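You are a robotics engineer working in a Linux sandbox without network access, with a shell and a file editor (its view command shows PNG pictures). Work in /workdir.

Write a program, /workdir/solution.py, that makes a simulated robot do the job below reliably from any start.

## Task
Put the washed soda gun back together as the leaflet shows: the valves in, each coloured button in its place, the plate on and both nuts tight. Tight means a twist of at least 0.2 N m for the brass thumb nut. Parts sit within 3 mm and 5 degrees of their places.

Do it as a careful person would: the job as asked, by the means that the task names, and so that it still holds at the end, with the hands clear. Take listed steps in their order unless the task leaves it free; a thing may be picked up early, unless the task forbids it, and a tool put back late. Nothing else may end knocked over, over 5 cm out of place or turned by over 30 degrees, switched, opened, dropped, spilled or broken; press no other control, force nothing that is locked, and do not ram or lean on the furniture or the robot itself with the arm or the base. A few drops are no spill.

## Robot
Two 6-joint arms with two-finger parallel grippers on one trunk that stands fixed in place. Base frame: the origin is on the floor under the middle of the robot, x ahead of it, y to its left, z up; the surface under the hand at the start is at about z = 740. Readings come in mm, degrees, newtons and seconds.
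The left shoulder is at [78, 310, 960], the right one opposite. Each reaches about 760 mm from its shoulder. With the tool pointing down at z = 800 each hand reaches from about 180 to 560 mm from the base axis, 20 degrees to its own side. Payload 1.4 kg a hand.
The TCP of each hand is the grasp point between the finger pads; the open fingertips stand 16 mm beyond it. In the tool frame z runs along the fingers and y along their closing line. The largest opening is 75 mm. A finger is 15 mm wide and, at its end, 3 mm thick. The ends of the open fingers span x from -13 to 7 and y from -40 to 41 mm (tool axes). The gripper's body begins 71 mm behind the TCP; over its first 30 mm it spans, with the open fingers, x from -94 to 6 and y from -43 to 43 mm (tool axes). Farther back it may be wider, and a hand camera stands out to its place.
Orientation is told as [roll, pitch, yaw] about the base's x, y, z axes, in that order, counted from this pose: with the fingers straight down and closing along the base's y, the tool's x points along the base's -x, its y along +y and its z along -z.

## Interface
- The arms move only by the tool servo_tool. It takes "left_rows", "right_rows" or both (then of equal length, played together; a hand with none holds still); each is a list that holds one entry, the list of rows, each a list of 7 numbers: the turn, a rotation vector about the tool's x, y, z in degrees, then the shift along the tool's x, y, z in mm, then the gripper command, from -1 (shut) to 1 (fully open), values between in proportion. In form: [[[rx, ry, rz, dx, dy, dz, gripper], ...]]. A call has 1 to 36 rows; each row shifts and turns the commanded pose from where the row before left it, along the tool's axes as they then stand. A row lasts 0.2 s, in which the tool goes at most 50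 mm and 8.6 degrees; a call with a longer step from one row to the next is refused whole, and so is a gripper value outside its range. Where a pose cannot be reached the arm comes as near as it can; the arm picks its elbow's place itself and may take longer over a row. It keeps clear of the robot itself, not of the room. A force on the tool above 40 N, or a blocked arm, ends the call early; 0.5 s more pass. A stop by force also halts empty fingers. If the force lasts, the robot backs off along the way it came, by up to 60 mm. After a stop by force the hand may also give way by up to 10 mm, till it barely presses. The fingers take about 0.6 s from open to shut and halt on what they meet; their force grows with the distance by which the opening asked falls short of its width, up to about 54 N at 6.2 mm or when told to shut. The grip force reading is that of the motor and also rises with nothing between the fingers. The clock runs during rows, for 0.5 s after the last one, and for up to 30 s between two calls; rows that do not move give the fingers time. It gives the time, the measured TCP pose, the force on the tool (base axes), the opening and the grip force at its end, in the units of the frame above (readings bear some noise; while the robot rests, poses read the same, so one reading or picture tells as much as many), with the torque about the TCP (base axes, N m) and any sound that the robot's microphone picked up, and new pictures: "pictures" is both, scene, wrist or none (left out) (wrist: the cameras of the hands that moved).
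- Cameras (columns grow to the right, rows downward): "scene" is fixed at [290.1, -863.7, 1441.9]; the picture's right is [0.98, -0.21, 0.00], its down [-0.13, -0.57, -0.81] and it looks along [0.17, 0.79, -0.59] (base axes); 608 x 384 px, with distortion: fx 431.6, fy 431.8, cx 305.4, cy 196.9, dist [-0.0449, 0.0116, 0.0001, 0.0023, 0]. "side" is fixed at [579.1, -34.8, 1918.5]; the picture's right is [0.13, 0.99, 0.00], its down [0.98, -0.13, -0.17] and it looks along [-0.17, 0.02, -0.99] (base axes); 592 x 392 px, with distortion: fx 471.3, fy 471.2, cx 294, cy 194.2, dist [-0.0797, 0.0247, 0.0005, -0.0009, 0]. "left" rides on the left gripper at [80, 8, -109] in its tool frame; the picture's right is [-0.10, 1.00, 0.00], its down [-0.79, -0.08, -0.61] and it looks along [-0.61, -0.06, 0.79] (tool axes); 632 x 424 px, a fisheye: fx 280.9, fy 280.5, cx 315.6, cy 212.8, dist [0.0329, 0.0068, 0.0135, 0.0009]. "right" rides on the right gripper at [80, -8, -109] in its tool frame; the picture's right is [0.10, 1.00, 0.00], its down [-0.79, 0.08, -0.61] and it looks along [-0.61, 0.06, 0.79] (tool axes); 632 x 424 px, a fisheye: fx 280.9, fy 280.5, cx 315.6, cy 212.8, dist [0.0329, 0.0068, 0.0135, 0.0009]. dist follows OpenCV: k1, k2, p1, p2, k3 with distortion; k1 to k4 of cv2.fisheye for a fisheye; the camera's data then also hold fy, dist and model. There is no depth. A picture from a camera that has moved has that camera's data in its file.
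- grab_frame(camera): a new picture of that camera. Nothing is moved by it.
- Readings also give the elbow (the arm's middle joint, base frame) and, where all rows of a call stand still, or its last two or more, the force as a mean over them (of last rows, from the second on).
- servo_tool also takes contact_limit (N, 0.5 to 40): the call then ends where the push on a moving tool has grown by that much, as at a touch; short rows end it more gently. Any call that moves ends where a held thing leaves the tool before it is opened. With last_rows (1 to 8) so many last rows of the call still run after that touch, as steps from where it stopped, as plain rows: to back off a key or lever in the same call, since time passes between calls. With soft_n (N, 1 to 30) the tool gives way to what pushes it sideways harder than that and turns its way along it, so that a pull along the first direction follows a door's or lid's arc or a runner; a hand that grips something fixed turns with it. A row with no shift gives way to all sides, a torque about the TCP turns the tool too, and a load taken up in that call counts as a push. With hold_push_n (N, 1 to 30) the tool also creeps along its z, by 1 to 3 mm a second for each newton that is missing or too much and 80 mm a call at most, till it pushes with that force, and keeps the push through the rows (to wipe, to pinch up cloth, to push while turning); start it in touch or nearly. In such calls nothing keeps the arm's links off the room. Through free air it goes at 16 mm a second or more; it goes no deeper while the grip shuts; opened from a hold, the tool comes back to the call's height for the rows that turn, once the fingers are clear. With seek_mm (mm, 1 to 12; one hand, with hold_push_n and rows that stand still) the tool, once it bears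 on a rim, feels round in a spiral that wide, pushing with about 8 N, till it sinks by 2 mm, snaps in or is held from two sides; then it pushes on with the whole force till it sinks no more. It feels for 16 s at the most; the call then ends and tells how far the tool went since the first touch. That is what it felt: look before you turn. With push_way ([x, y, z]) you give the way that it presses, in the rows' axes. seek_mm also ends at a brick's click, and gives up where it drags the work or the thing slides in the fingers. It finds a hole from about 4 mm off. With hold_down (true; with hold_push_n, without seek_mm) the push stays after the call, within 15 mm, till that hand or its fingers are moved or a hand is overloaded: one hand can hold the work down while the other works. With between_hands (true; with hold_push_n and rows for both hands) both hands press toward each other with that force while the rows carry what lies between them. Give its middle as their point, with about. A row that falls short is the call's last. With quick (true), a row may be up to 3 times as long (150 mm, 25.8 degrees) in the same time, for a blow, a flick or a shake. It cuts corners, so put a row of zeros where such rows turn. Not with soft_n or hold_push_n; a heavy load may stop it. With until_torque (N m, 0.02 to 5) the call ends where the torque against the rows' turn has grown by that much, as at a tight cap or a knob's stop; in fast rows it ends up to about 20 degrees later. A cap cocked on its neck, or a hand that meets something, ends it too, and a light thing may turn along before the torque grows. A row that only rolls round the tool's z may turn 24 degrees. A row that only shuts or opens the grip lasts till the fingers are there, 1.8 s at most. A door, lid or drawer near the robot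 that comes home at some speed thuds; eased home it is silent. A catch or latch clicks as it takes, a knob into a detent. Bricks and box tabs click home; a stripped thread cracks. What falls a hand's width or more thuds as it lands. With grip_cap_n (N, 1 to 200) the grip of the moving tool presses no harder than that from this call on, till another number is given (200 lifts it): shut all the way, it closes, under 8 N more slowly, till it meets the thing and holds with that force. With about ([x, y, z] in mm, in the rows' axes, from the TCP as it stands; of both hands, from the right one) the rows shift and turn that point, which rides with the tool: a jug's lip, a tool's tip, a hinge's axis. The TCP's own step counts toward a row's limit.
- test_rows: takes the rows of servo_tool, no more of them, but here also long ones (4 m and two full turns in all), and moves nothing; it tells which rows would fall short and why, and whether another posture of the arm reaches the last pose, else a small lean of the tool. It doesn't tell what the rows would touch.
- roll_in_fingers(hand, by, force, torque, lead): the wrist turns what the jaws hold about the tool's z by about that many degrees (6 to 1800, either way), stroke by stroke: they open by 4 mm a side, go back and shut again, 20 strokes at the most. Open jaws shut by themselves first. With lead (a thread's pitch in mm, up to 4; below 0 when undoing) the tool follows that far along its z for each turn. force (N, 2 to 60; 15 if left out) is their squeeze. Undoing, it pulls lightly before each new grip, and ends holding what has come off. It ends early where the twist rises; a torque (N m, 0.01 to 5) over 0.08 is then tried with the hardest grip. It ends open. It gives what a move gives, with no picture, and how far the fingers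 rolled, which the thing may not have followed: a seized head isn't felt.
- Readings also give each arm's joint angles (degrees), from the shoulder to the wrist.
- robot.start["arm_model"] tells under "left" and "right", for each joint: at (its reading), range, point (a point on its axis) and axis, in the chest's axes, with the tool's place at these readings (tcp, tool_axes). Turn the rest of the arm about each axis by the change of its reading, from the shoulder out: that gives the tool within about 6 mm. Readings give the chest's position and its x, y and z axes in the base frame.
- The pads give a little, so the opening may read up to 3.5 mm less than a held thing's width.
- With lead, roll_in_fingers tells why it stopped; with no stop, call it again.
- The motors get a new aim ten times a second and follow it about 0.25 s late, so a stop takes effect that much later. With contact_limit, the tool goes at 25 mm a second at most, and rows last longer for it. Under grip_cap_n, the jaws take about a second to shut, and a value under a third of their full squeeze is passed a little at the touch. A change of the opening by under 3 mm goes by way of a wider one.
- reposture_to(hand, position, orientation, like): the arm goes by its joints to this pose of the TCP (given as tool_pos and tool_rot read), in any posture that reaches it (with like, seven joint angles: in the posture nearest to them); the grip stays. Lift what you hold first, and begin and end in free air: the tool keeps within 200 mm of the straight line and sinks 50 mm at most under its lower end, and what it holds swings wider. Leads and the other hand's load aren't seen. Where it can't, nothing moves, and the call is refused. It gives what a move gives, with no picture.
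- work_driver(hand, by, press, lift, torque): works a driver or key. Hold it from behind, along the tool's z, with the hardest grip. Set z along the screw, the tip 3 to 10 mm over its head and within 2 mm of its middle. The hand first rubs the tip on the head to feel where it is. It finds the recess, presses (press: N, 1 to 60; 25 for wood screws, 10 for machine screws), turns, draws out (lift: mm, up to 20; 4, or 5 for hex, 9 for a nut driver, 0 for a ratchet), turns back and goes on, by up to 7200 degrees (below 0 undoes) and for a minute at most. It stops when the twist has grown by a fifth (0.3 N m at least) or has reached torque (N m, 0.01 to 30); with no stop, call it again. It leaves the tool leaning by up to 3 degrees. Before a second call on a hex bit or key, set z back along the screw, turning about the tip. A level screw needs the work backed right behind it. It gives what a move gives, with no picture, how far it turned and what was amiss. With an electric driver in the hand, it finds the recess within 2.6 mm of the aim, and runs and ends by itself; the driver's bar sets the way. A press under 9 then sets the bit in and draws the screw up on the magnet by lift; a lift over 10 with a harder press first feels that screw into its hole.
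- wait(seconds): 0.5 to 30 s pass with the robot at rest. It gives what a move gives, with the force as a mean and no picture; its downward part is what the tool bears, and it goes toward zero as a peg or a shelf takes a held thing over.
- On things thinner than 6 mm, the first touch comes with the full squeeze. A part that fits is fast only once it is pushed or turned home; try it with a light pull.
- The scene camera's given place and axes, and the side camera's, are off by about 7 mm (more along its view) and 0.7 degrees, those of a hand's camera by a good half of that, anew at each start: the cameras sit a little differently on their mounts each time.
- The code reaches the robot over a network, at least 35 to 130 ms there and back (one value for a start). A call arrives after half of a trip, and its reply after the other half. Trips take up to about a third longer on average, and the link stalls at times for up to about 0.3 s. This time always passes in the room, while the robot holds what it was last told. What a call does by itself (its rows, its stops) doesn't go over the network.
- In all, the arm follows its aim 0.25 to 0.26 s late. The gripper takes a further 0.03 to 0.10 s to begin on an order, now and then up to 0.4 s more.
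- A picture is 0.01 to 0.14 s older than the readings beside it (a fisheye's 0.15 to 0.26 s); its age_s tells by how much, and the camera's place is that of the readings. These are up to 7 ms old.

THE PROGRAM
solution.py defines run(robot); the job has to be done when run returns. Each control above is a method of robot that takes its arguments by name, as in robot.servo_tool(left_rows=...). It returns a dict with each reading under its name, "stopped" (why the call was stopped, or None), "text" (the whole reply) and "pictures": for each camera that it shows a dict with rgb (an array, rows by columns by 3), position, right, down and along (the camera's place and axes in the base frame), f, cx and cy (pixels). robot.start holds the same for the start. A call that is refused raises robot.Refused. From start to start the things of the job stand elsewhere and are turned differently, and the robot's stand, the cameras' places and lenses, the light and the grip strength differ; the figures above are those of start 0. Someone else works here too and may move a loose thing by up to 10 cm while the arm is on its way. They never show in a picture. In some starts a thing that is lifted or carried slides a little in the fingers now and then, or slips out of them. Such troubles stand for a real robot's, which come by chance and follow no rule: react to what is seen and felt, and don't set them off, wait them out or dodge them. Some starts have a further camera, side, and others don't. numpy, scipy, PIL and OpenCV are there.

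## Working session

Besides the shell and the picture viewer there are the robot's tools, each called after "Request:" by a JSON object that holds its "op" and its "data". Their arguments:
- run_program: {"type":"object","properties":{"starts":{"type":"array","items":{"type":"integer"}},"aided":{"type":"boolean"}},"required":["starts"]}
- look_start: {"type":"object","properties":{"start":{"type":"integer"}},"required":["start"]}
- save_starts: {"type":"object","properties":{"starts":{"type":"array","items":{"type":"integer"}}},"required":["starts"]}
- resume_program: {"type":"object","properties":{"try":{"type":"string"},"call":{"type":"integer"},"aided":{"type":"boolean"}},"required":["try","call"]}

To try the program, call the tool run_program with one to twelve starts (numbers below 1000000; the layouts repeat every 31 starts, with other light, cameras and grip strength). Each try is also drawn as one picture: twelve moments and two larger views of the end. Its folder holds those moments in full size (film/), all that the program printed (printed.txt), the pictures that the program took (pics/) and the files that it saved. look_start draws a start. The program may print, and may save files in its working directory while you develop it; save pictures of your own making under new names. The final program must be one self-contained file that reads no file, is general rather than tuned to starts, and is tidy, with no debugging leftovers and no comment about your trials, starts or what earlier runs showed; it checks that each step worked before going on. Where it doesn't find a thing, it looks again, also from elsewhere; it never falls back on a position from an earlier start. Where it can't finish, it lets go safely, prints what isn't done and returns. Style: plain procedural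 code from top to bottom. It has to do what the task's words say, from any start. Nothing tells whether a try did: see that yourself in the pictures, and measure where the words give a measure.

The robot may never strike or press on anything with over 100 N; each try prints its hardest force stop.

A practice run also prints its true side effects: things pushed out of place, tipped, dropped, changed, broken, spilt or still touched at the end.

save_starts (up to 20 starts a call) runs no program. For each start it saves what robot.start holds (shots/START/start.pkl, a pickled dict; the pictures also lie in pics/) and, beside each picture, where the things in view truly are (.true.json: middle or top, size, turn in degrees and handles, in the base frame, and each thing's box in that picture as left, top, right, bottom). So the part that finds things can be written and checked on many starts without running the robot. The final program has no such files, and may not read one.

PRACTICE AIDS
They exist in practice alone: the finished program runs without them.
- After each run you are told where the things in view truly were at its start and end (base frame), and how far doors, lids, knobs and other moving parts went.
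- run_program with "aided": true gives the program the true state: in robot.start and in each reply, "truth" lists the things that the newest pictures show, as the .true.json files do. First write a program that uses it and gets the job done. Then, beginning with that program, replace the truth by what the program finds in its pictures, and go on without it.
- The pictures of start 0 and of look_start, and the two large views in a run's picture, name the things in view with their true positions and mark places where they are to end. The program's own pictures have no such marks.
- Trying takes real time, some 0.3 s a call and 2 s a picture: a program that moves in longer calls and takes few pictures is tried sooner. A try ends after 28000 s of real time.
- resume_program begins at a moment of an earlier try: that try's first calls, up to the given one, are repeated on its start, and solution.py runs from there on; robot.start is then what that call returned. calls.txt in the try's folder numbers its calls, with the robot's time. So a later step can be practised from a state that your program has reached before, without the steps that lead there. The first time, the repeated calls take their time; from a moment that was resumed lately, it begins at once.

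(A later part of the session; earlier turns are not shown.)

```bash
cd /workdir && cat src/b_vision.py
```

```text
# ---------------------------------------------------------------- pictures

def new_view(hand, reply):
    picture = reply['pictures'][hand]
    view = dict(hand=hand, joints=read_joints(reply, hand), play=np.zeros(6), width=reply[hand + '_width'],
                rgb=picture['rgb'], focal=np.array([picture['f'], picture['fy']]),
                centre=np.array([picture['cx'], picture['cy']]), lens=np.array(picture['dist']))
    usual = np.median(picture['rgb'][:300:4, 80:-80:4], axis=(0, 1)) + 10
    view['level'], view['balance'] = usual.mean(), (usual.mean() / usual).astype(np.float32)
    aim(view)
    view['area'] = open_area(view, 7)
    return view


def aim(view):
    """Sets a view's hand and camera by the calibration as it stands."""
    hand = view['hand']
    view['p'], view['R'] = tool_pose(hand, view['joints'] + joint_errors(hand, view['joints']) + view['play'])
    view['eye'], view['axes'] = place_on(view, job.mount[hand]['p']), view['R'] @ job.mount[hand]['R']


def lens_bend(view, angle):
    k, square = view['lens'], angle * angle
    return 1 + square * (k[0] + square * (k[1] + square * (k[2] + square * k[3])))


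def project(view, points):
    local = (points - view['eye']) @ view['axes']
    off = np.hypot(local[..., 0], local[..., 1]) + 1e-9
    angle = np.arctan2(off, local[..., 2])
    return local[..., :2] * (angle * lens_bend(view, angle) / off)[..., None] * view['focal'] + view['centre']


def sample(image, pixels):
    flat = np.zeros((-(-pixels[..., 0].size // 1000) * 1000 + 1000, 2), np.float32)
    flat[:pixels[..., 0].size] = pixels.reshape(-1, 2)
    found = cv2.remap(image, flat.reshape(-1, 1000, 2), None, cv2.INTER_LINEAR)
    return found.reshape(len(flat), -1)[:pixels[..., 0].size].reshape(pixels.shape[:-1] + image.shape[2:])


def smoothed(view, blur=0.6):
    return cv2.GaussianBlur(view['rgb'] * view['balance'], (0, 0), blur)


def finger_corners(width, side):
    z, back, inner, outer = FINGER.T
    return np.vstack([np.c_[x, side * (width / 2 + y), z] for x in (FINGER_FRONT + 0 * z, back) for y in (inner, outer)])


def open_area(view, margin=3):
    """Mask of the pixels that show neither the hand nor the rim of the lens."""
    mask = np.zeros(view['rgb'].shape[:2], np.uint8)
    cv2.circle(mask, tuple(int(c) for c in view['centre']), int(1.1 * view['focal'][0]), 1, -1)
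    palm = np.array([(x, y, z) for x in (-94, 8) for y in (-40, 0, 40) for z in (-66, -95)], float)
    for corners in (palm, finger_corners(view['width'], 1), finger_corners(view['width'], -1)):
        for part in (corners[corners[:, 2] >= -20], corners[corners[:, 2] <= -20]):
            if len(part):
                cv2.fillConvexPoly(mask, cv2.convexHull(project(view, place_on(view, part)).round().astype(np.int32)), 0)
    return cv2.erode(mask, np.ones((2 * margin + 1,) * 2, np.uint8), borderValue=0)


def in_sight(view, area, points, things):
    seen = np.ones(len(points), bool) if area is None else sample(area, project(view, points)) > 0
    sight = unit(points - view['eye'])
    for thing in things:
        middle = thing['p'] - view['eye']
        near = seen & (middle @ middle - np.maximum(sight @ middle, 0) ** 2 < RADIUS[thing['kind']] ** 2)
        if near.any():
            seen[near] = ~hidden_by(thing, points[near], view['eye'])
    return seen


# ---------------------------------------------------------------- the edges that things show
# An edge point is a row: place, direction, weight, shade. Seen from outside, the picture is
# brighter to the left of the direction for shade 1 and darker for -1; 0 leaves it open.

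def polyline(corners, step, weight=1.0, shade=0):
    rows = []
    for a, b in zip(corners, corners[1:]):
        a, b = np.array(a, float), np.array(b, float)
        count = max(1, round(length(b - a) / step))
        rows += [np.r_[a + (b - a) * (k + 0.5) / count, unit(b - a), weight, shade] for k in range(count)]
    return np.array(rows)


def rim(middle, radius, step, weight=1.0, shade=0):
    count = max(8, int(2 * np.pi * radius / step))
    angle, zero = np.arange(count) * 2 * np.pi / count, np.zeros(count)
    cos, sin = np.cos(angle), np.sin(angle)
    return np.c_[middle + radius * np.c_[cos, sin, zero], -sin, cos, zero, zero + weight, zero + shade]


def top_outline(solid, step, weight=1.0, shade=0):
    x, y, _, z, half_x, half_y, radius = solid
    corners = [(x + sx * (half_x - radius) + radius * np.cos(a), y + sy * (half_y - radius) + radius * np.sin(a), z)
               for k, (sx, sy) in enumerate([(1, 1), (-1, 1), (-1, -1), (1, -1)]) for a in (k + np.arange(3) / 2) * np.pi / 2]
    return polyline(corners + corners[:1], step, weight, shade)


def flanks(solid, eye, step, weight):
    """The two sides of a round prism as they are seen from the eye."""
    x, y, bottom, top, radius = solid[:5]
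    side = unit(np.array([y - eye[1], eye[0] - x, 0])) * radius
    steep = max(0.2, length(unit(eye - [x, y, top])[:2]))
    heights = np.arange(bottom + 0.7, top - 0.5, step / steep)
    return np.vstack([np.c_[[x, y, 0] + s * side + np.outer(heights, Z), np.tile(np.r_[Z, weight, 0], (len(heights), 1))]
                      for s in (-1, 1)])


def fixed_edges():
    side = [(x, -y, 0) for x, y in GUN_SIDE] + [(x, y, 0) for x, y in GUN_SIDE[::-1]]
    edges = {kind: [rim(z * Z, r, 1.3, weight) for r, z, weight in rims] for kind, rims in RIMS.items()}
    edges['plate'] = ([rim(p + 2.5 * Z, 9.15, 3) for p in PORTS] + [rim(p + 2.5 * Z, 3.5, 2) for p in STUDS]
                      + [top_outline(SOLIDS['plate'][0], 4, 0.5)])
    edges['board'] = ([top_outline(SOLIDS['board'][0], 8, 0.7, 1), top_outline(SOLIDS['board'][1], 8, 0.3, 1)]
                      + [rim(p, 4.5, 3, 1, -1) for p in RACK_HOLES])
    edges['gun'] = ([rim(p, 4.3, 2, 1, -1) for p in PORTS] + [rim(p, 6.25, 2.5, 1, 1) for p in PORTS]
                    + [polyline(side + side[:1], 5, 0.3, -1)])
    ends = np.vstack([polyline(side + side[:1], 2, 1, -1), top_outline(SOLIDS['gun'][2], 3)])
    edges['gun ends'] = [ends[np.abs(ends[:, 0]) > 90]]
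    edges['leaflet'] = [top_outline(SOLIDS['leaflet'][0], 10)]
    return {kind: np.vstack(rows) for kind, rows in edges.items()}


EDGES = fixed_edges()


def edges_of(thing, view):
    """Edge points of a thing and of what is seated on it, in the base frame."""
    kind, eye = thing['kind'], (view['eye'] - thing['p']) @ thing['R']
    if kind == 'fingers':
        rows = []
        for side in (1, -1):
            front, outer, back, _ = finger_corners(view['width'], side).reshape(4, -1, 3)
            rows.append(polyline([*outer[3:], front[-1]], 1.5, 1, -side))
            if view['width'] > 30:
                rows.append(polyline([front[-1], *back[:2:-1]], 1.5, 0.5, -side))
        rows = np.vstack(rows)
        rows[:, :3] -= job.mount[view['hand']]['p']
    else:
        round_ones = SOLIDS[kind] if kind in RIMS else SOLIDS[kind][6:8] if kind == 'gun' else []
        rows = np.vstack([EDGES[kind]] + [flanks(solid, eye, 1.3, 1.3) for solid in round_ones if solid[3] - solid[2] > 3])
    rows = np.c_[place_on(thing, rows[:, :3]), rows[:, 3:6] @ thing['R'].T, rows[:, 6:]]
    return np.vstack([rows] + [edges_of(rider, view) for rider in thing['riders']])


def in_picture(view, rows):
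    """Pixels of edge points, and their normals, which point to the left of the edge."""
    pixels = project(view, rows[..., :3])
    along = unit(project(view, rows[..., :3] + 0.05 * rows[..., 3:6]) - pixels)
    return pixels, np.stack([along[..., 1], -along[..., 0]], -1)


def tint_of(kind, coarse):
    """The mix of colours in which a thing's shaded edges stand out; from afar the board is told by its blue alone."""
    return np.array([0.58] * 3 if kind != 'board' else [-1, 0, 1] if coarse else [-0.6, 0.2, 0.8], np.float32)


def nearest_edges(image, pixels, normals, shade, tint, reach):
    """How far along its normal each point is from an edge of the picture, and how clear that edge is."""
    steps = np.arange(-np.ceil(reach) - 2, np.ceil(reach) + 3)
    along = normals[:, ::-1] * [1, -1]
    strip = sample(image, pixels[:, None] + steps[:, None] * normals[:, None] + np.multiply.outer([-1, 0, 1], along)[:, :, None])
    slope = (strip[:, :, 2:] - strip[:, :, :-2]).mean(0) / 2
    askew = length(strip[2, :, 1:-1] - strip[0, :, 1:-1]) / 2
    strength = np.where(shade[:, None] == 0, length(slope), np.maximum(shade[:, None] * (slope @ tint), 0))
    clear = (strength ** 2 / (strength ** 2 + 2 * askew ** 2 + 20))[:, 1:-1]
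    before, here, after = strength[:, :-2], strength[:, 1:-1], strength[:, 2:]
    offset = steps[2:-2] + np.clip(0.5 * (before - after) / np.minimum(before - 2 * here + after, -1e-6), -0.5, 0.5)
    merit = (here >= before) * (here >= after) * clear * here ** 0.3 * np.exp(-0.7 * (offset / reach) ** 2)
    best = np.arange(len(pixels)), merit.argmax(1)
    return offset[best], clear[best] * (merit[best] > 0)


def camera_motion(view):
    """How the camera shifts and turns for one degree of each joint."""
    columns = []
    for step in np.eye(6) * 0.01:
        moved = dict(view, play=view['play'] + step)
        aim(moved)
        columns.append(np.r_[moved['eye'] - view['eye'], turn_of(moved['axes'] @ view['axes'].T)] / 0.01)
    return np.array(columns).T


def adjust(views, things, doubts, reaches, others=(), calibrate=False, axes=np.eye(3)):
    """Moves things till their edges lie on those of the pictures; returns for each the share that does.

    doubts tells how far each thing may be off, as three shifts along and three turns about the axes.
    With calibrate, the arms' errors and each view's joint play are found along with them.
    """
    doubt, moved = list(np.broadcast_to(doubts, (len(things), 6))), [np.zeros(6)] * len(things)
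    hands = sorted({view['hand'] for view in views})
    if calibrate:
        doubt += ARM_DOUBT * len(hands) + [[0.1, 0.1, 0.1, 0.15, 0.15, 0.15]] * len(views)
        moved += [row for hand in hands for row in job.errors[hand]] + [view['play'] for view in views]
    stiff, moved = np.ravel(doubt) ** -2.0, np.ravel(moved)
    blockers = [one for thing in [*things, *others] for one in [thing] + thing['riders'] if one['kind'] in SOLIDS]
    sights = []
    for i, view in enumerate(views):
        area = open_area(view, 2) if blockers else np.ones(view['rgb'].shape[:2], np.uint8)
        for k, thing in enumerate(things):
            rows = edges_of(thing, view)
            rows = rows[in_sight(view, area, rows[:, :3], blockers)]
            rows[:, 6] *= np.minimum(1, 170 / length(rows[:, :3] - view['eye']))
            if len(rows):
                sights.append((i, k, (rows[:, :3] - thing['p']) @ thing['R'], rows[:, 3:6] @ thing['R'], rows[:, 6:]))
    motions = [camera_motion(view) for view in views] if calibrate else None
    for reach in reaches:
        normal_matrix, pull = np.diag(stiff), -stiff * moved
        matched, offered, shown = np.zeros(len(things)), np.zeros(len(things)), None
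        for i, k, local, way, rest in sights:
            view, thing = views[i], things[k]
            if shown != i:
                shown, image = i, smoothed(view, max(0.6, reach / 10))
            points = place_on(thing, local)
            pixels, normals = in_picture(view, np.c_[points, way @ thing['R'].T])
            miss, clear = nearest_edges(image, pixels, normals, rest[:, 1], tint_of(thing['kind'], reach > 8), reach)
            slope = ((project(view, points + 0.01 * np.eye(3)[:, None]) - pixels) * normals).sum(-1).T / 0.01
            jacobian, blocks = np.c_[slope @ axes, np.radians(np.cross(points - thing['p'], slope)) @ axes], [k]
            if calibrate:
                by_joint = -np.c_[slope, np.radians(np.cross(points - view['eye'], slope))] @ motions[i]
                by_stance = -np.c_[slope, np.radians(np.cross(points - SHOULDER[view['hand']], slope))]
                jacobian, arm = np.c_[jacobian, by_joint, by_stance, by_joint], len(things) + 2 * hands.index(view['hand'])
                blocks += [arm, arm + 1, len(things) + 2 * len(hands) + i]
            weight = rest[:, 0] * clear / (1 + (miss / (0.4 * reach)) ** 2) / max(1.2, 0.8 * reach) ** 2
            index = np.ravel(6 * np.array(blocks)[:, None] + np.arange(6))
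            normal_matrix[np.ix_(index, index)] += jacobian.T @ (jacobian * weight[:, None])
            pull[index] += jacobian.T @ (weight * miss)
            matched[k] += rest[:, 0] @ (clear * np.exp(-0.5 * miss ** 2))
            offered[k] += rest[:, 0].sum()
        step = np.linalg.solve(normal_matrix, pull)
        moved = moved + step
        for thing, change in zip(things, step.reshape(-1, 6)):
            shift_thing(thing, axes @ change[:3], turn(axes @ change[3:]))
        if calibrate:
            found = moved.reshape(-1, 6)[len(things):]
            job.errors.update(zip(hands, found[:2 * len(hands)].reshape(-1, 2, 6)))
            for view, play in zip(views, found[2 * len(hands):]):
                view['play'] = play
                aim(view)
    return matched / (offered + 3)


def find_mount(hand, views):
    """Corrects the camera's place on the hand by where its pictures show the fingers."""
    mount = job.mount[hand]
    fingers = new_thing('fingers', mount['p'], np.eye(3))
    adjust([dict(view, eye=mount['p'], axes=mount['R']) for view in views], [fingers],
           [4, 4, 4, 0.3, 0.3, 0.3], (20, 14, 9, 6, 4, 3, 2, 1.5, 1.5))
    job.mount[hand] = dict(p=mount['p'] + (mount['p'] - fingers['p']) @ fingers['R'], R=fingers['R'].T @ mount['R'])
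    for view in views:
        aim(view)


def locate(kind, views, height, cell):
    """Searches the whole table for a flat thing whose top is at this height; it may come out end for end."""
    xs, ys = [start + cell * np.arange(cv2.getOptimalDFTSize(int(span / cell))) for start, span in ((80, 760), (-560, 1120))]
    grid = np.stack([*np.meshgrid(xs, ys), np.full((len(ys), len(xs)), height)], -1)
    rows = EDGES[kind]
    power = 1 if rows[:, 7].any() else 2
    field, count = 0, 0.3
    for view in views:
        pixels = project(view, grid)
        weight = cv2.erode(sample(open_area(view), pixels), np.ones((5, 5), np.uint8))
        weight = weight * np.minimum(1, 300 / length(grid - view['eye'])) ** 2
        plan = cv2.GaussianBlur(sample(smoothed(view, cell / 3) @ tint_of(kind, True), pixels), (0, 0), 0.8)
        slope = cv2.Sobel(plan, -1, 1, 0) + 1j * cv2.Sobel(plan, -1, 0, 1)
        field, count = field + weight * (slope / np.sqrt(np.abs(slope) ** 2 + 40 ** 2)) ** power, count + weight
    spectrum = fft2((field / count).astype(np.complex64))
    best = -np.inf, None
    for yaw in np.arange(-180, 0, 1.2 * cell if kind != 'board' else 2):
        R = about(Z, yaw)
        column, row = np.rint(rows[:, :3] @ R.T / cell)[:, :2].astype(int).T
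        left = 1j * (rows[:, 3:6] @ R.T @ [1, 1j, 0])
        pattern = np.zeros(spectrum.shape, np.complex64)
        np.add.at(pattern, (row, column), (left * rows[:, 7] if power == 1 else left ** 2) * rows[:, 6])
        scores = ifft2(spectrum * fft2(pattern).conj()).real
        if scores.max() > best[0]:
            best = scores.max(), new_thing(kind, grid.reshape(-1, 3)[scores.argmax()] - SOLIDS[kind][0, 3] * Z, R)
    return best[1]


def find_board(hand, views):
    """Finds the board together with the arm's errors, trying several guesses of the wrist's."""
    best = 0, None
    for flex, side in ((0, 0), (4, 0), (-4, 0), (0, 4), (0, -4), (7, 0), (-7, 0)):
        job.errors[hand] = np.array([[0, 0, 0, flex, side, 0], np.zeros(6)])
        for view in views:
            view['play'] = np.zeros(6)
            aim(view)
        board = locate('board', views, BOARD, 8)
        adjust(views, [board], [30, 30, 0.1, 0.05, 0.05, 8], (30, 25, 20, 14, 10), calibrate=True)
        share = adjust(views, [board], [30, 30, 0.1, 0.05, 0.05, 8], (7, 5, 4, 3, 2), calibrate=True)[0]
        if share > best[0]:
            best = share, board, job.errors[hand], [view['play'] for view in views]
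        if share > 0.55:
            break
    share, board, job.errors[hand], plays = best
    for view, play in zip(views, plays):
        view['play'] = play
        aim(view)
    return board, share
```

```bash
cd /workdir && cat src/c_parts.py; cat dev/hook.py; cat lg; cat dev/ed.py
```

```text
# ---------------------------------------------------------------- finding the small parts

NEEDED = {'valve': 6, 'button': 6, 'nut': 2}
LYING_TILT = {'valve': 84, 'button': 96, 'nut': 90}
# Heights on a valve that are bright, black, bright, black and bright: it wears two O-rings.
VALVE_BANDS = [-11.5, -8.7, -5.2, -1.6, 1.5]
SURE, FAINT = 0.5, 0.27


def find_leaflet(views):
    """Fits the leaflet, which stands behind the board's right half and leans back."""
    guesses = [new_thing('leaflet', place_on(job.board, [x, 270, 120]), job.board['R'] @ about(X, 61)) for x in (265, 310, 355, 400)]
    shares = [adjust(views, [one], [40, 40, 2, 2, 2, 8], (28, 20, 12, 7, 4, 2.5), [job.gun])[0] for one in guesses]
    return guesses[int(np.argmax(shares))]


def study(view):
    """Adds to a view the maps by which small parts are told: edge directions, corners, colour and dark lines."""
    rgb = smoothed(view)
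    image = np.sqrt(rgb + 10) * 16
    slope = cv2.Scharr(image, -1, 1, 0) / 32 + 1j * cv2.Scharr(image, -1, 0, 1) / 32
    direction, energy = (slope ** 2).sum(2), (np.abs(slope) ** 2).sum(2)
    maps = np.dstack([direction.real, direction.imag, energy]).astype(np.float32)
    wide = cv2.GaussianBlur(maps, (0, 0), 3.5)
    corner = np.log1p(np.maximum(0.47 * wide[..., 2] - length(wide[..., :2]) / 2, 0) / 6)
    vivid = np.clip((1 - (rgb.min(2) + 12) / (rgb.max(2) + 12) - 0.25) / 0.2, 0, 1)
    grey = view['rgb'].mean(2, np.float32) + 25
    dark = np.clip(2.5 - 2.5 * grey / cv2.morphologyEx(grey, cv2.MORPH_CLOSE, np.ones((5, 5), np.uint8)), 0, 1)
    area = open_area(view)[..., None]
    direction = np.dstack([maps[..., :2] / (maps[..., 2:] + 30) * area, area])
    return dict(view, area=view['area'].copy(), direction=direction, corner=corner, vivid=vivid, dark=dark)


def blot_out(views, thing):
    """Takes a thing that is known out of studied views, so that it cannot pass for another."""
    for view in views:
        outline = cv2.convexHull(project(view, edges_of(thing, view)[:, :3]).clip(-999, 1999).round().astype(np.int32))
        for name, margin in (('direction', 2), ('area', 5)):
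            cv2.fillConvexPoly(view[name], outline, 0)
            cv2.polylines(view[name], [outline], True, 0, 2 * margin + 1)


def part_at(kind, spot, axis, ground):
    return new_thing(kind, [spot[0], spot[1], ground + resting_height(kind, axis)], swing(Z, axis))


def axes_at(tilt, step):
    return about(Z, np.arange(0, 360, step)) @ about(Y, tilt) @ Z


def tilt_of(part):
    return angle_between(part['R'][:, 2], Z)


def inner_points(part):
    """Points inside a part, wide enough apart to tell the colour of most of its picture."""
    return place_on(part, [(0.5 * solid[4] * x, 0.5 * solid[4] * y, z) for solid in SOLIDS[part['kind']]
                           for z in np.arange(solid[2] + 2.5, solid[3] - 2, 3.5) for x, y in ((1, 0), (0, 1), (-1, 0), (0, -1))])


def likeness(view, part, shifts, others):
    """How well a view shows the part at each of these shifts from its place, and what share of it is in sight.

    Edges of one direction alone count for little, for any straight line has those.
    """
    rows = edges_of(part, view)
    rows = rows[~hidden_by(part, rows[:, :3], view['eye'])]
    weights = rows[:, 6] / rows[:, 6].sum() * in_sight(view, None, rows[:, :3], others)
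    pixels, normals = in_picture(view, rows)
    moves = (project(view, part['p'] + shifts) - project(view, part['p']))[..., None, :]
    wanted = np.c_[normals[:, 0] ** 2 - normals[:, 1] ** 2, 2 * normals[:, 0] * normals[:, 1]]
    found = sample(view['direction'], pixels + moves)
    agreement, seen = (found[..., 0] * wanted[:, 0] + found[..., 1] * wanted[:, 1]) * weights, found[..., 2] @ weights
    score = agreement.sum(-1) - 0.6 * length(agreement @ (wanted - weights @ wanted / (weights.sum() + 1e-6)))
    vivid = sample(view['vivid'], project(view, inner_points(part)) + moves).mean(-1)
    if part['kind'] != 'valve':
        return score - 0.3 * seen * (1 - vivid), seen
    front = bearing((view['eye'] - part['p']) @ part['R'])
    arcs = place_on(part, 4.25 * about(Z, front + np.arange(-40, 41, 20)) @ X + np.multiply.outer(VALVE_BANDS, Z)[:, None])
    low, ring, between, upper, high = np.moveaxis(sample(view['dark'], project(view, arcs) + moves[..., None, :]).mean(-1), -1, 0)
    return score + seen * (0.25 * np.maximum(ring + upper - between - np.maximum(low, high), 0) - 0.3 * vivid), seen


def best_match(views, guesses, span, step, others=(), plane=(X, Y)):
    """The best of these guesses, shifted in the plane to where it scores highest; several views may differ a little."""
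    steps = np.arange(-span, span + 0.01, step)
    shifts, best = np.stack(np.meshgrid(steps, steps), -1) @ plane, None
    slack = np.arange(-round(3 / step), round(3 / step) + 1) * step
    for part in guesses:
        total, count = 0, 0.05
        for view in views:
            score, seen = likeness(view, part, shifts, others)
            if len(views) > 1:
                score = grey_dilation(score, structure=-0.008 * np.add.outer(slack ** 2, slack ** 2))
            near = min(1, 200 / length(part['p'] - view['eye'])) ** 3
            total, count = total + near * score, count + near * (0.75 * seen + 0.25)
        scores = total / count
        if not best or scores.max() > best['score']:
            best = dict(part, p=part['p'] + shifts.reshape(-1, 3)[scores.argmax()], score=scores.max())
    return best


def polish(views, part, others):
    """Fits a part that rests on something closely to the first view, and scores it anew in all."""
    part = best_match(views[:1], [part], 3, 0.75, others)
    loose = 0.2 if abs(tilt_of(part) - 90) > 85 else 4
    adjust(views[:1], [part], [2.5, 2.5, 0.4 + loose / 8, loose / 2, loose / 2, 10], (2.5, 2, 1.5), others)
    return dict(part, score=best_match(views, [part], 1.5 * len(views), 0.75, others)['score'])


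def could_rest(part):
    """Tells whether a part in this pose would stand or lie on something, or lean between two things."""
    points = place_on(part, EDGES[part['kind']][:, :3])
    gaps = np.array([points[:, 2].min() - TABLE] + [distance_to(thing, points).min() for thing in (job.board, job.plate, job.gun)])
    steady = np.abs(tilt_of(part) - np.array([0, 180, LYING_TILT[part['kind']], 64 * (part['kind'] == 'nut')])).min() < 12
    return gaps.min() > -4 and (gaps < 3).sum() >= (1 if steady else 2)


def identify(views, spot, toppled):
    """The small part that explains the pictures of this spot best, either on end or, if asked, toppled as well."""
    others = [thing for thing in (job.board, job.gun, job.plate) if distance_to(thing, spot + 3 * Z) < 90]
    grounds = np.unique(ground_at(spot + 16 * np.vstack([axes_at(90, 90), Z])).round())
    found = [best_match(views, [part_at(kind, spot, axis, ground)], 13.5, 1.5, others)
             for kind in NEEDED for axis in (Z, -Z)[:1 + (kind != 'valve')] for ground in grounds]
    if toppled:
        vivid = np.mean([sample(cv2.blur(view['vivid'], (7, 7)), project(view, spot[None] - 3 * Z)) for view in views])
        for kind in ['valve'] * bool(vivid < 0.6) + ['button', 'nut'] * bool(vivid > 0.15):
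            rings = [(axes_at(LYING_TILT[kind], 15), ground) for ground in grounds]
            rings += [(axes_at(tilt, 30), grounds[0]) for tilt in (35, 62, 120) if len(grounds) > 1 or kind == 'nut']
            found += [best_match(views, [part_at(kind, spot, axis, ground) for axis in axes], 12, 1.5, others) for axes, ground in rings]
    found = [polish(views, part, others) for part in sorted(found, key=lambda part: -part['score'])[:4] if part['score'] > FAINT / 2]
    for part in found:
        part['score'] -= 0.03 * (tilt_of(part) > 10) + 0.2 * (not could_rest(part)) + 0.05 * (distance_to(job.gun, part['p']) < 16)
    return max(found, key=lambda part: part['score'], default=None)


def sight_weights(view, points):
    """How well a view shows each of these points: 0 if hidden, 1 from close by."""
    seen = in_sight(view, view['area'], points, [job.gun, job.leaflet])
    return seen * np.minimum(1, 200 / length(points - view['eye'])) ** 2


def clearest(views, point):
    """Up to three views that show a point well, from sides as different as may be."""
    weights = np.array([sight_weights(view, point + [Z, -7 * Z]).mean() for view in views])
    sights, chosen = np.array([point - view['eye'] for view in views]), []
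    while len(chosen) < 3 and weights.max() > 0.15:
        chosen.append(weights.argmax())
        weights = weights * (1 - 0.6 * np.exp(-(angle_between(sights, sights[chosen[-1]]) / 25) ** 2))
        weights[chosen] = 0
    return [views[k] for k in chosen]


def table_grid(cell, ceiling=30):
    """Points 10 mm over the table and all on it that is under the ceiling, as far round the board as a part may get."""
    xs, ys = np.meshgrid(np.arange(-480, 480, cell), np.arange(-200, 330, cell))
    points = place_on(job.board, np.stack([xs, ys, 0 * xs + ceiling], -1))
    points[..., 2] = ground_at(points) + 10
    return points


def may_hold_part(points):
    """Rules out the gun, the plate, the leaflet, the rack and what is beyond the table's edge."""
    local = (points - job.board['p']) @ job.board['R']
    rack = (np.abs(local[..., :2] - SOLIDS['board'][1, :2]) < SOLIDS['board'][1, 4:6] - 2).all(-1)
    apart = np.min([distance_to(thing, points) for thing in (job.plate, job.gun, job.leaflet)], axis=0)
    return ~rack & (local[..., 1] > -197) & (apart > 5)


def likely_spots(views, centre, radius, ceiling=30):
    """Places round a centre where all studied views that see them show something small, the clearest first."""
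    grid = table_grid(3.0, ceiling)
    coarse, total, count = grid[::2, ::2], 0, 0.15
    for view in views:
        weight = cv2.resize(sight_weights(view, coarse.reshape(-1, 3)).reshape(coarse.shape[:2]), grid.shape[1::-1])
        total, count = total + weight * sample(view['corner'], project(view, grid)), count + weight
    vote = (total / count * may_hold_part(grid) * (length((grid - centre)[..., :2]) < radius)).astype(np.float32)
    peaks = (vote == cv2.dilate(vote, np.ones((5, 5), np.uint8))) & (vote > 1.3) & (grid[..., 2] > BOARD + ceiling - 50)
    return list(grid[peaks][np.argsort(-vote[peaks])][:40])


def colour_of(views, part):
    """A button's colour, as logarithms: red over green, green over blue, and brightness against the table."""
    found = []
    for view in views:
        rgb = sample(view['rgb'], project(view, inner_points(part))) * view['balance'] + 8
        rgb = np.log(np.median(rgb[np.argsort(rgb.min(1) / rgb.max(1))[:len(rgb) * 2 // 3]], axis=0))
        found.append([rgb[0] - rgb[1], rgb[1] - rgb[2], rgb.max() - np.log(view['level'])])
    return np.median(found, axis=0)


def lacking():
    known = [part['kind'] for part in job.loose + job.gun['riders']]
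    return [kind for kind, count in NEEDED.items() if known.count(kind) < count]


def gather(views, centre, radius, least, ceiling=30):
    """Adds to the loose parts those that these views show round a place; returns the spots that stay unexplained."""
    views, spots = [study(view) for view in views], []
    for thing in job.loose + job.gun['riders']:
        blot_out(views, thing)
    for toppled, enough in ((False, SURE), (True, least)):
        found, spots = [], likely_spots(views, centre, radius, ceiling) if lacking() else []
        for spot in spots:
            seen_from = clearest(views, spot)
            part = seen_from and all(distance_to(part, spot) > 5 for part in job.loose) and identify(seen_from, spot, toppled)
            part and trace('spot', toppled, spot.round(), len(seen_from), part['kind'], part['p'].round(), round(tilt_of(part)), part['score'])  #DEV
            if part and part['score'] > enough:
                found.append((dict(part, hue=colour_of(seen_from, part)), seen_from))
        for part, seen_from in sorted(found, key=lambda pair: -pair[0]['score']):
            if (part['kind'] in lacking() and all(length(part['p'] - one['p']) > 12 for one in job.loose + job.gun['riders'])
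                    and best_match(seen_from, [part], 3, 0.75, [job.board, job.gun])['score'] > enough - 0.03):
                trace('FOUND', part['kind'], part['p'], 'tilt', tilt_of(part), bearing(part['R'][:, 2]), part['score'], part['hue'])  #DEV
                job.loose.append(part)
                blot_out(views, part)
    return [spot for spot in spots if all(distance_to(part, spot) > 10 for part in job.loose)]


# ---- development hooks
import pickle as _pickle, builtins as _b, time as _time, os as _os, sys as _sys
np.set_printoptions(precision=2, suppress=True, linewidth=200)
cv2.setNumThreads(1)
_n = [0]
def trace(*a):
    with open('log.txt', 'a') as f:
        _b.print('%.0f/%.0f' % (getattr(job, 'reply', {}).get('clock', 0), _time.process_time()), *[round(float(x), 2) if isinstance(x, (float, np.floating)) else x for x in a], file=f)
def print(*a):
    _b.print(*a); trace('PRINT', *a)
_calls = [0]
def said(hand, goal, rows, stopped):
    r = job.reply; _calls[0] += 1
    p = tool_pose(hand, joints_of(hand))[0]
    trace('  .', _calls[0], hand[0], rows, p.round(1), 'off', (p - tool_pose(hand, goal)[0]).round(1), 'F', r[hand + '_contact_force'], 'Mz', r[hand + '_moment'][2], 'w', r[hand + '_width'], stopped or '',
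          *[(k, r[k]) for k in r if not k.startswith(('left_', 'right_', 'chest', 'stopped', 'text', 'clock', 'truth', 'pictures')) and 'joints allow' not in k])
_new_view = new_view
def _bare(t): return t and {k: ([_bare(r) for r in v] if k == 'riders' else v) for k, v in t.items() if k != 'views'}
def new_view(hand, reply):
    v = _new_view(hand, reply); _n[0] += 1; v['n'] = _n[0]; v['truth'] = reply.get('truth')
    _os.makedirs('views', exist_ok=True)
    state = {k: getattr(job, k, None) for k in ('errors', 'mount', 'board', 'plate', 'gun', 'leaflet', 'wall', 'drags', 'loose', 'held', 'grip', 'lag', 'command', 'width')}
    state['call'] = _calls[0]
    _pickle.dump((dict(v, rgb=cv2.imencode('.png', v['rgb'], [cv2.IMWRITE_PNG_COMPRESSION, 1])[1]), state), open('views/%03d.pkl' % _n[0], 'wb'))
    trace('  view', _n[0])
    return v
def true_near(view, kind, p):
    T = [t for t in view.get('truth') or [] if {'gun': 'body', 'button': 'gun button'}.get(kind, kind) in t['name']]
    if not T: return None
    t = min(T, key=lambda t: length(np.array(t['centre']) - p))
    return t['name'][:6], t['centre'], 'tilt', t.get('tilt'), 'yaw', t.get('yaw')
#!/bin/bash
# lg run_start from to [pattern-to-drop]
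awk -F/ -v a=$2 -v b=$3 '$1>=a && $1<=b' runs/$1/log.txt | awk '/  view /{v=$NF; next} {print "v" v, $0}' | grep -v "${4:- \. }" | sed 's/  */ /g; s/\[ /[/g; s/ \]/]/g; s/np.float64//g' | cut -c1-${W:-190}
def sub(f,a,b,n=1):
    f='/workdir/src/'+[x for x in __import__('os').listdir('/workdir/src') if x.startswith(f)][0]
    s=open(f).read(); assert s.count(a)>=1,(f,a); assert n==0 or s.count(a)==n,(f,a,s.count(a)); open(f,'w').write(s.replace(a,b))
def put(f,name,text):
    "replace the top-level function name by text"
    import re
    f='/workdir/src/'+[x for x in __import__('os').listdir('/workdir/src') if x.startswith(f)][0]
    s=open(f).read(); a=s.index('\ndef %s('%name)+1; m=re.search(r'\n\n\n(?=\S)',s[a:]); b=a+m.start() if m else len(s)-1
    open(f,'w').write(s[:a]+text.strip('\n')+s[b:] if text else s[:a]+s[b+3:])
```

```bash
cd /workdir; ls dev; ls runs | tail -30; nproc
```

```text
__pycache__
a1.py
a10.py
a11.py
a2.py
a3.py
a4.py
a5.py
a6.py
a7.py
a8.py
a9.py
aid.py
arm.py
cal401.pkl
chk.py
d1.py
d2.py
d3.py
d4.py
d5.py
d6.py
d7.py
d8.py
e1.py
e10.py
e2.py
e3.py
e4.py
e5.py
e6.py
e7.py
e8.py
e9.py
ed.py
f1.py
f2.py
f3.py
f4.py
f5.py
f6.py
f7.py
f8.py
f9.py
fing.pkl
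h.py
hook.py
kin.py
m1.py
m10.py
m11.py
m12.py
m13.py
m2.py
m3.py
m4.py
m5.py
m6.py
m7.py
m8.py
m9.py
mv.py
o1.py
o2.py
o3.py
p1.py
p2.py
poses.pkl
q1.py
q2.py
q3.py
q5.py
q6.py
q7.py
r.py
s1.py
s2.py
s3.py
short.py
show.py
t.py
u1.py
vis.py
x1.py
x2.py
x3.py
x4.py
x_fine.py
023_start0
023_start1
023_start6
023_start7
023_start9
024_start0
024_start1
024_start6
025_start0
025_start1
025_start11
025_start12
025_start15
025_start2
025_start6
025_start9
026_start0
026_start10
026_start12
026_start19
026_start23
026_start24
026_start25
026_start3
026_start30
026_start6
026_start7
026_start9
027_start0
028_start0
2
```

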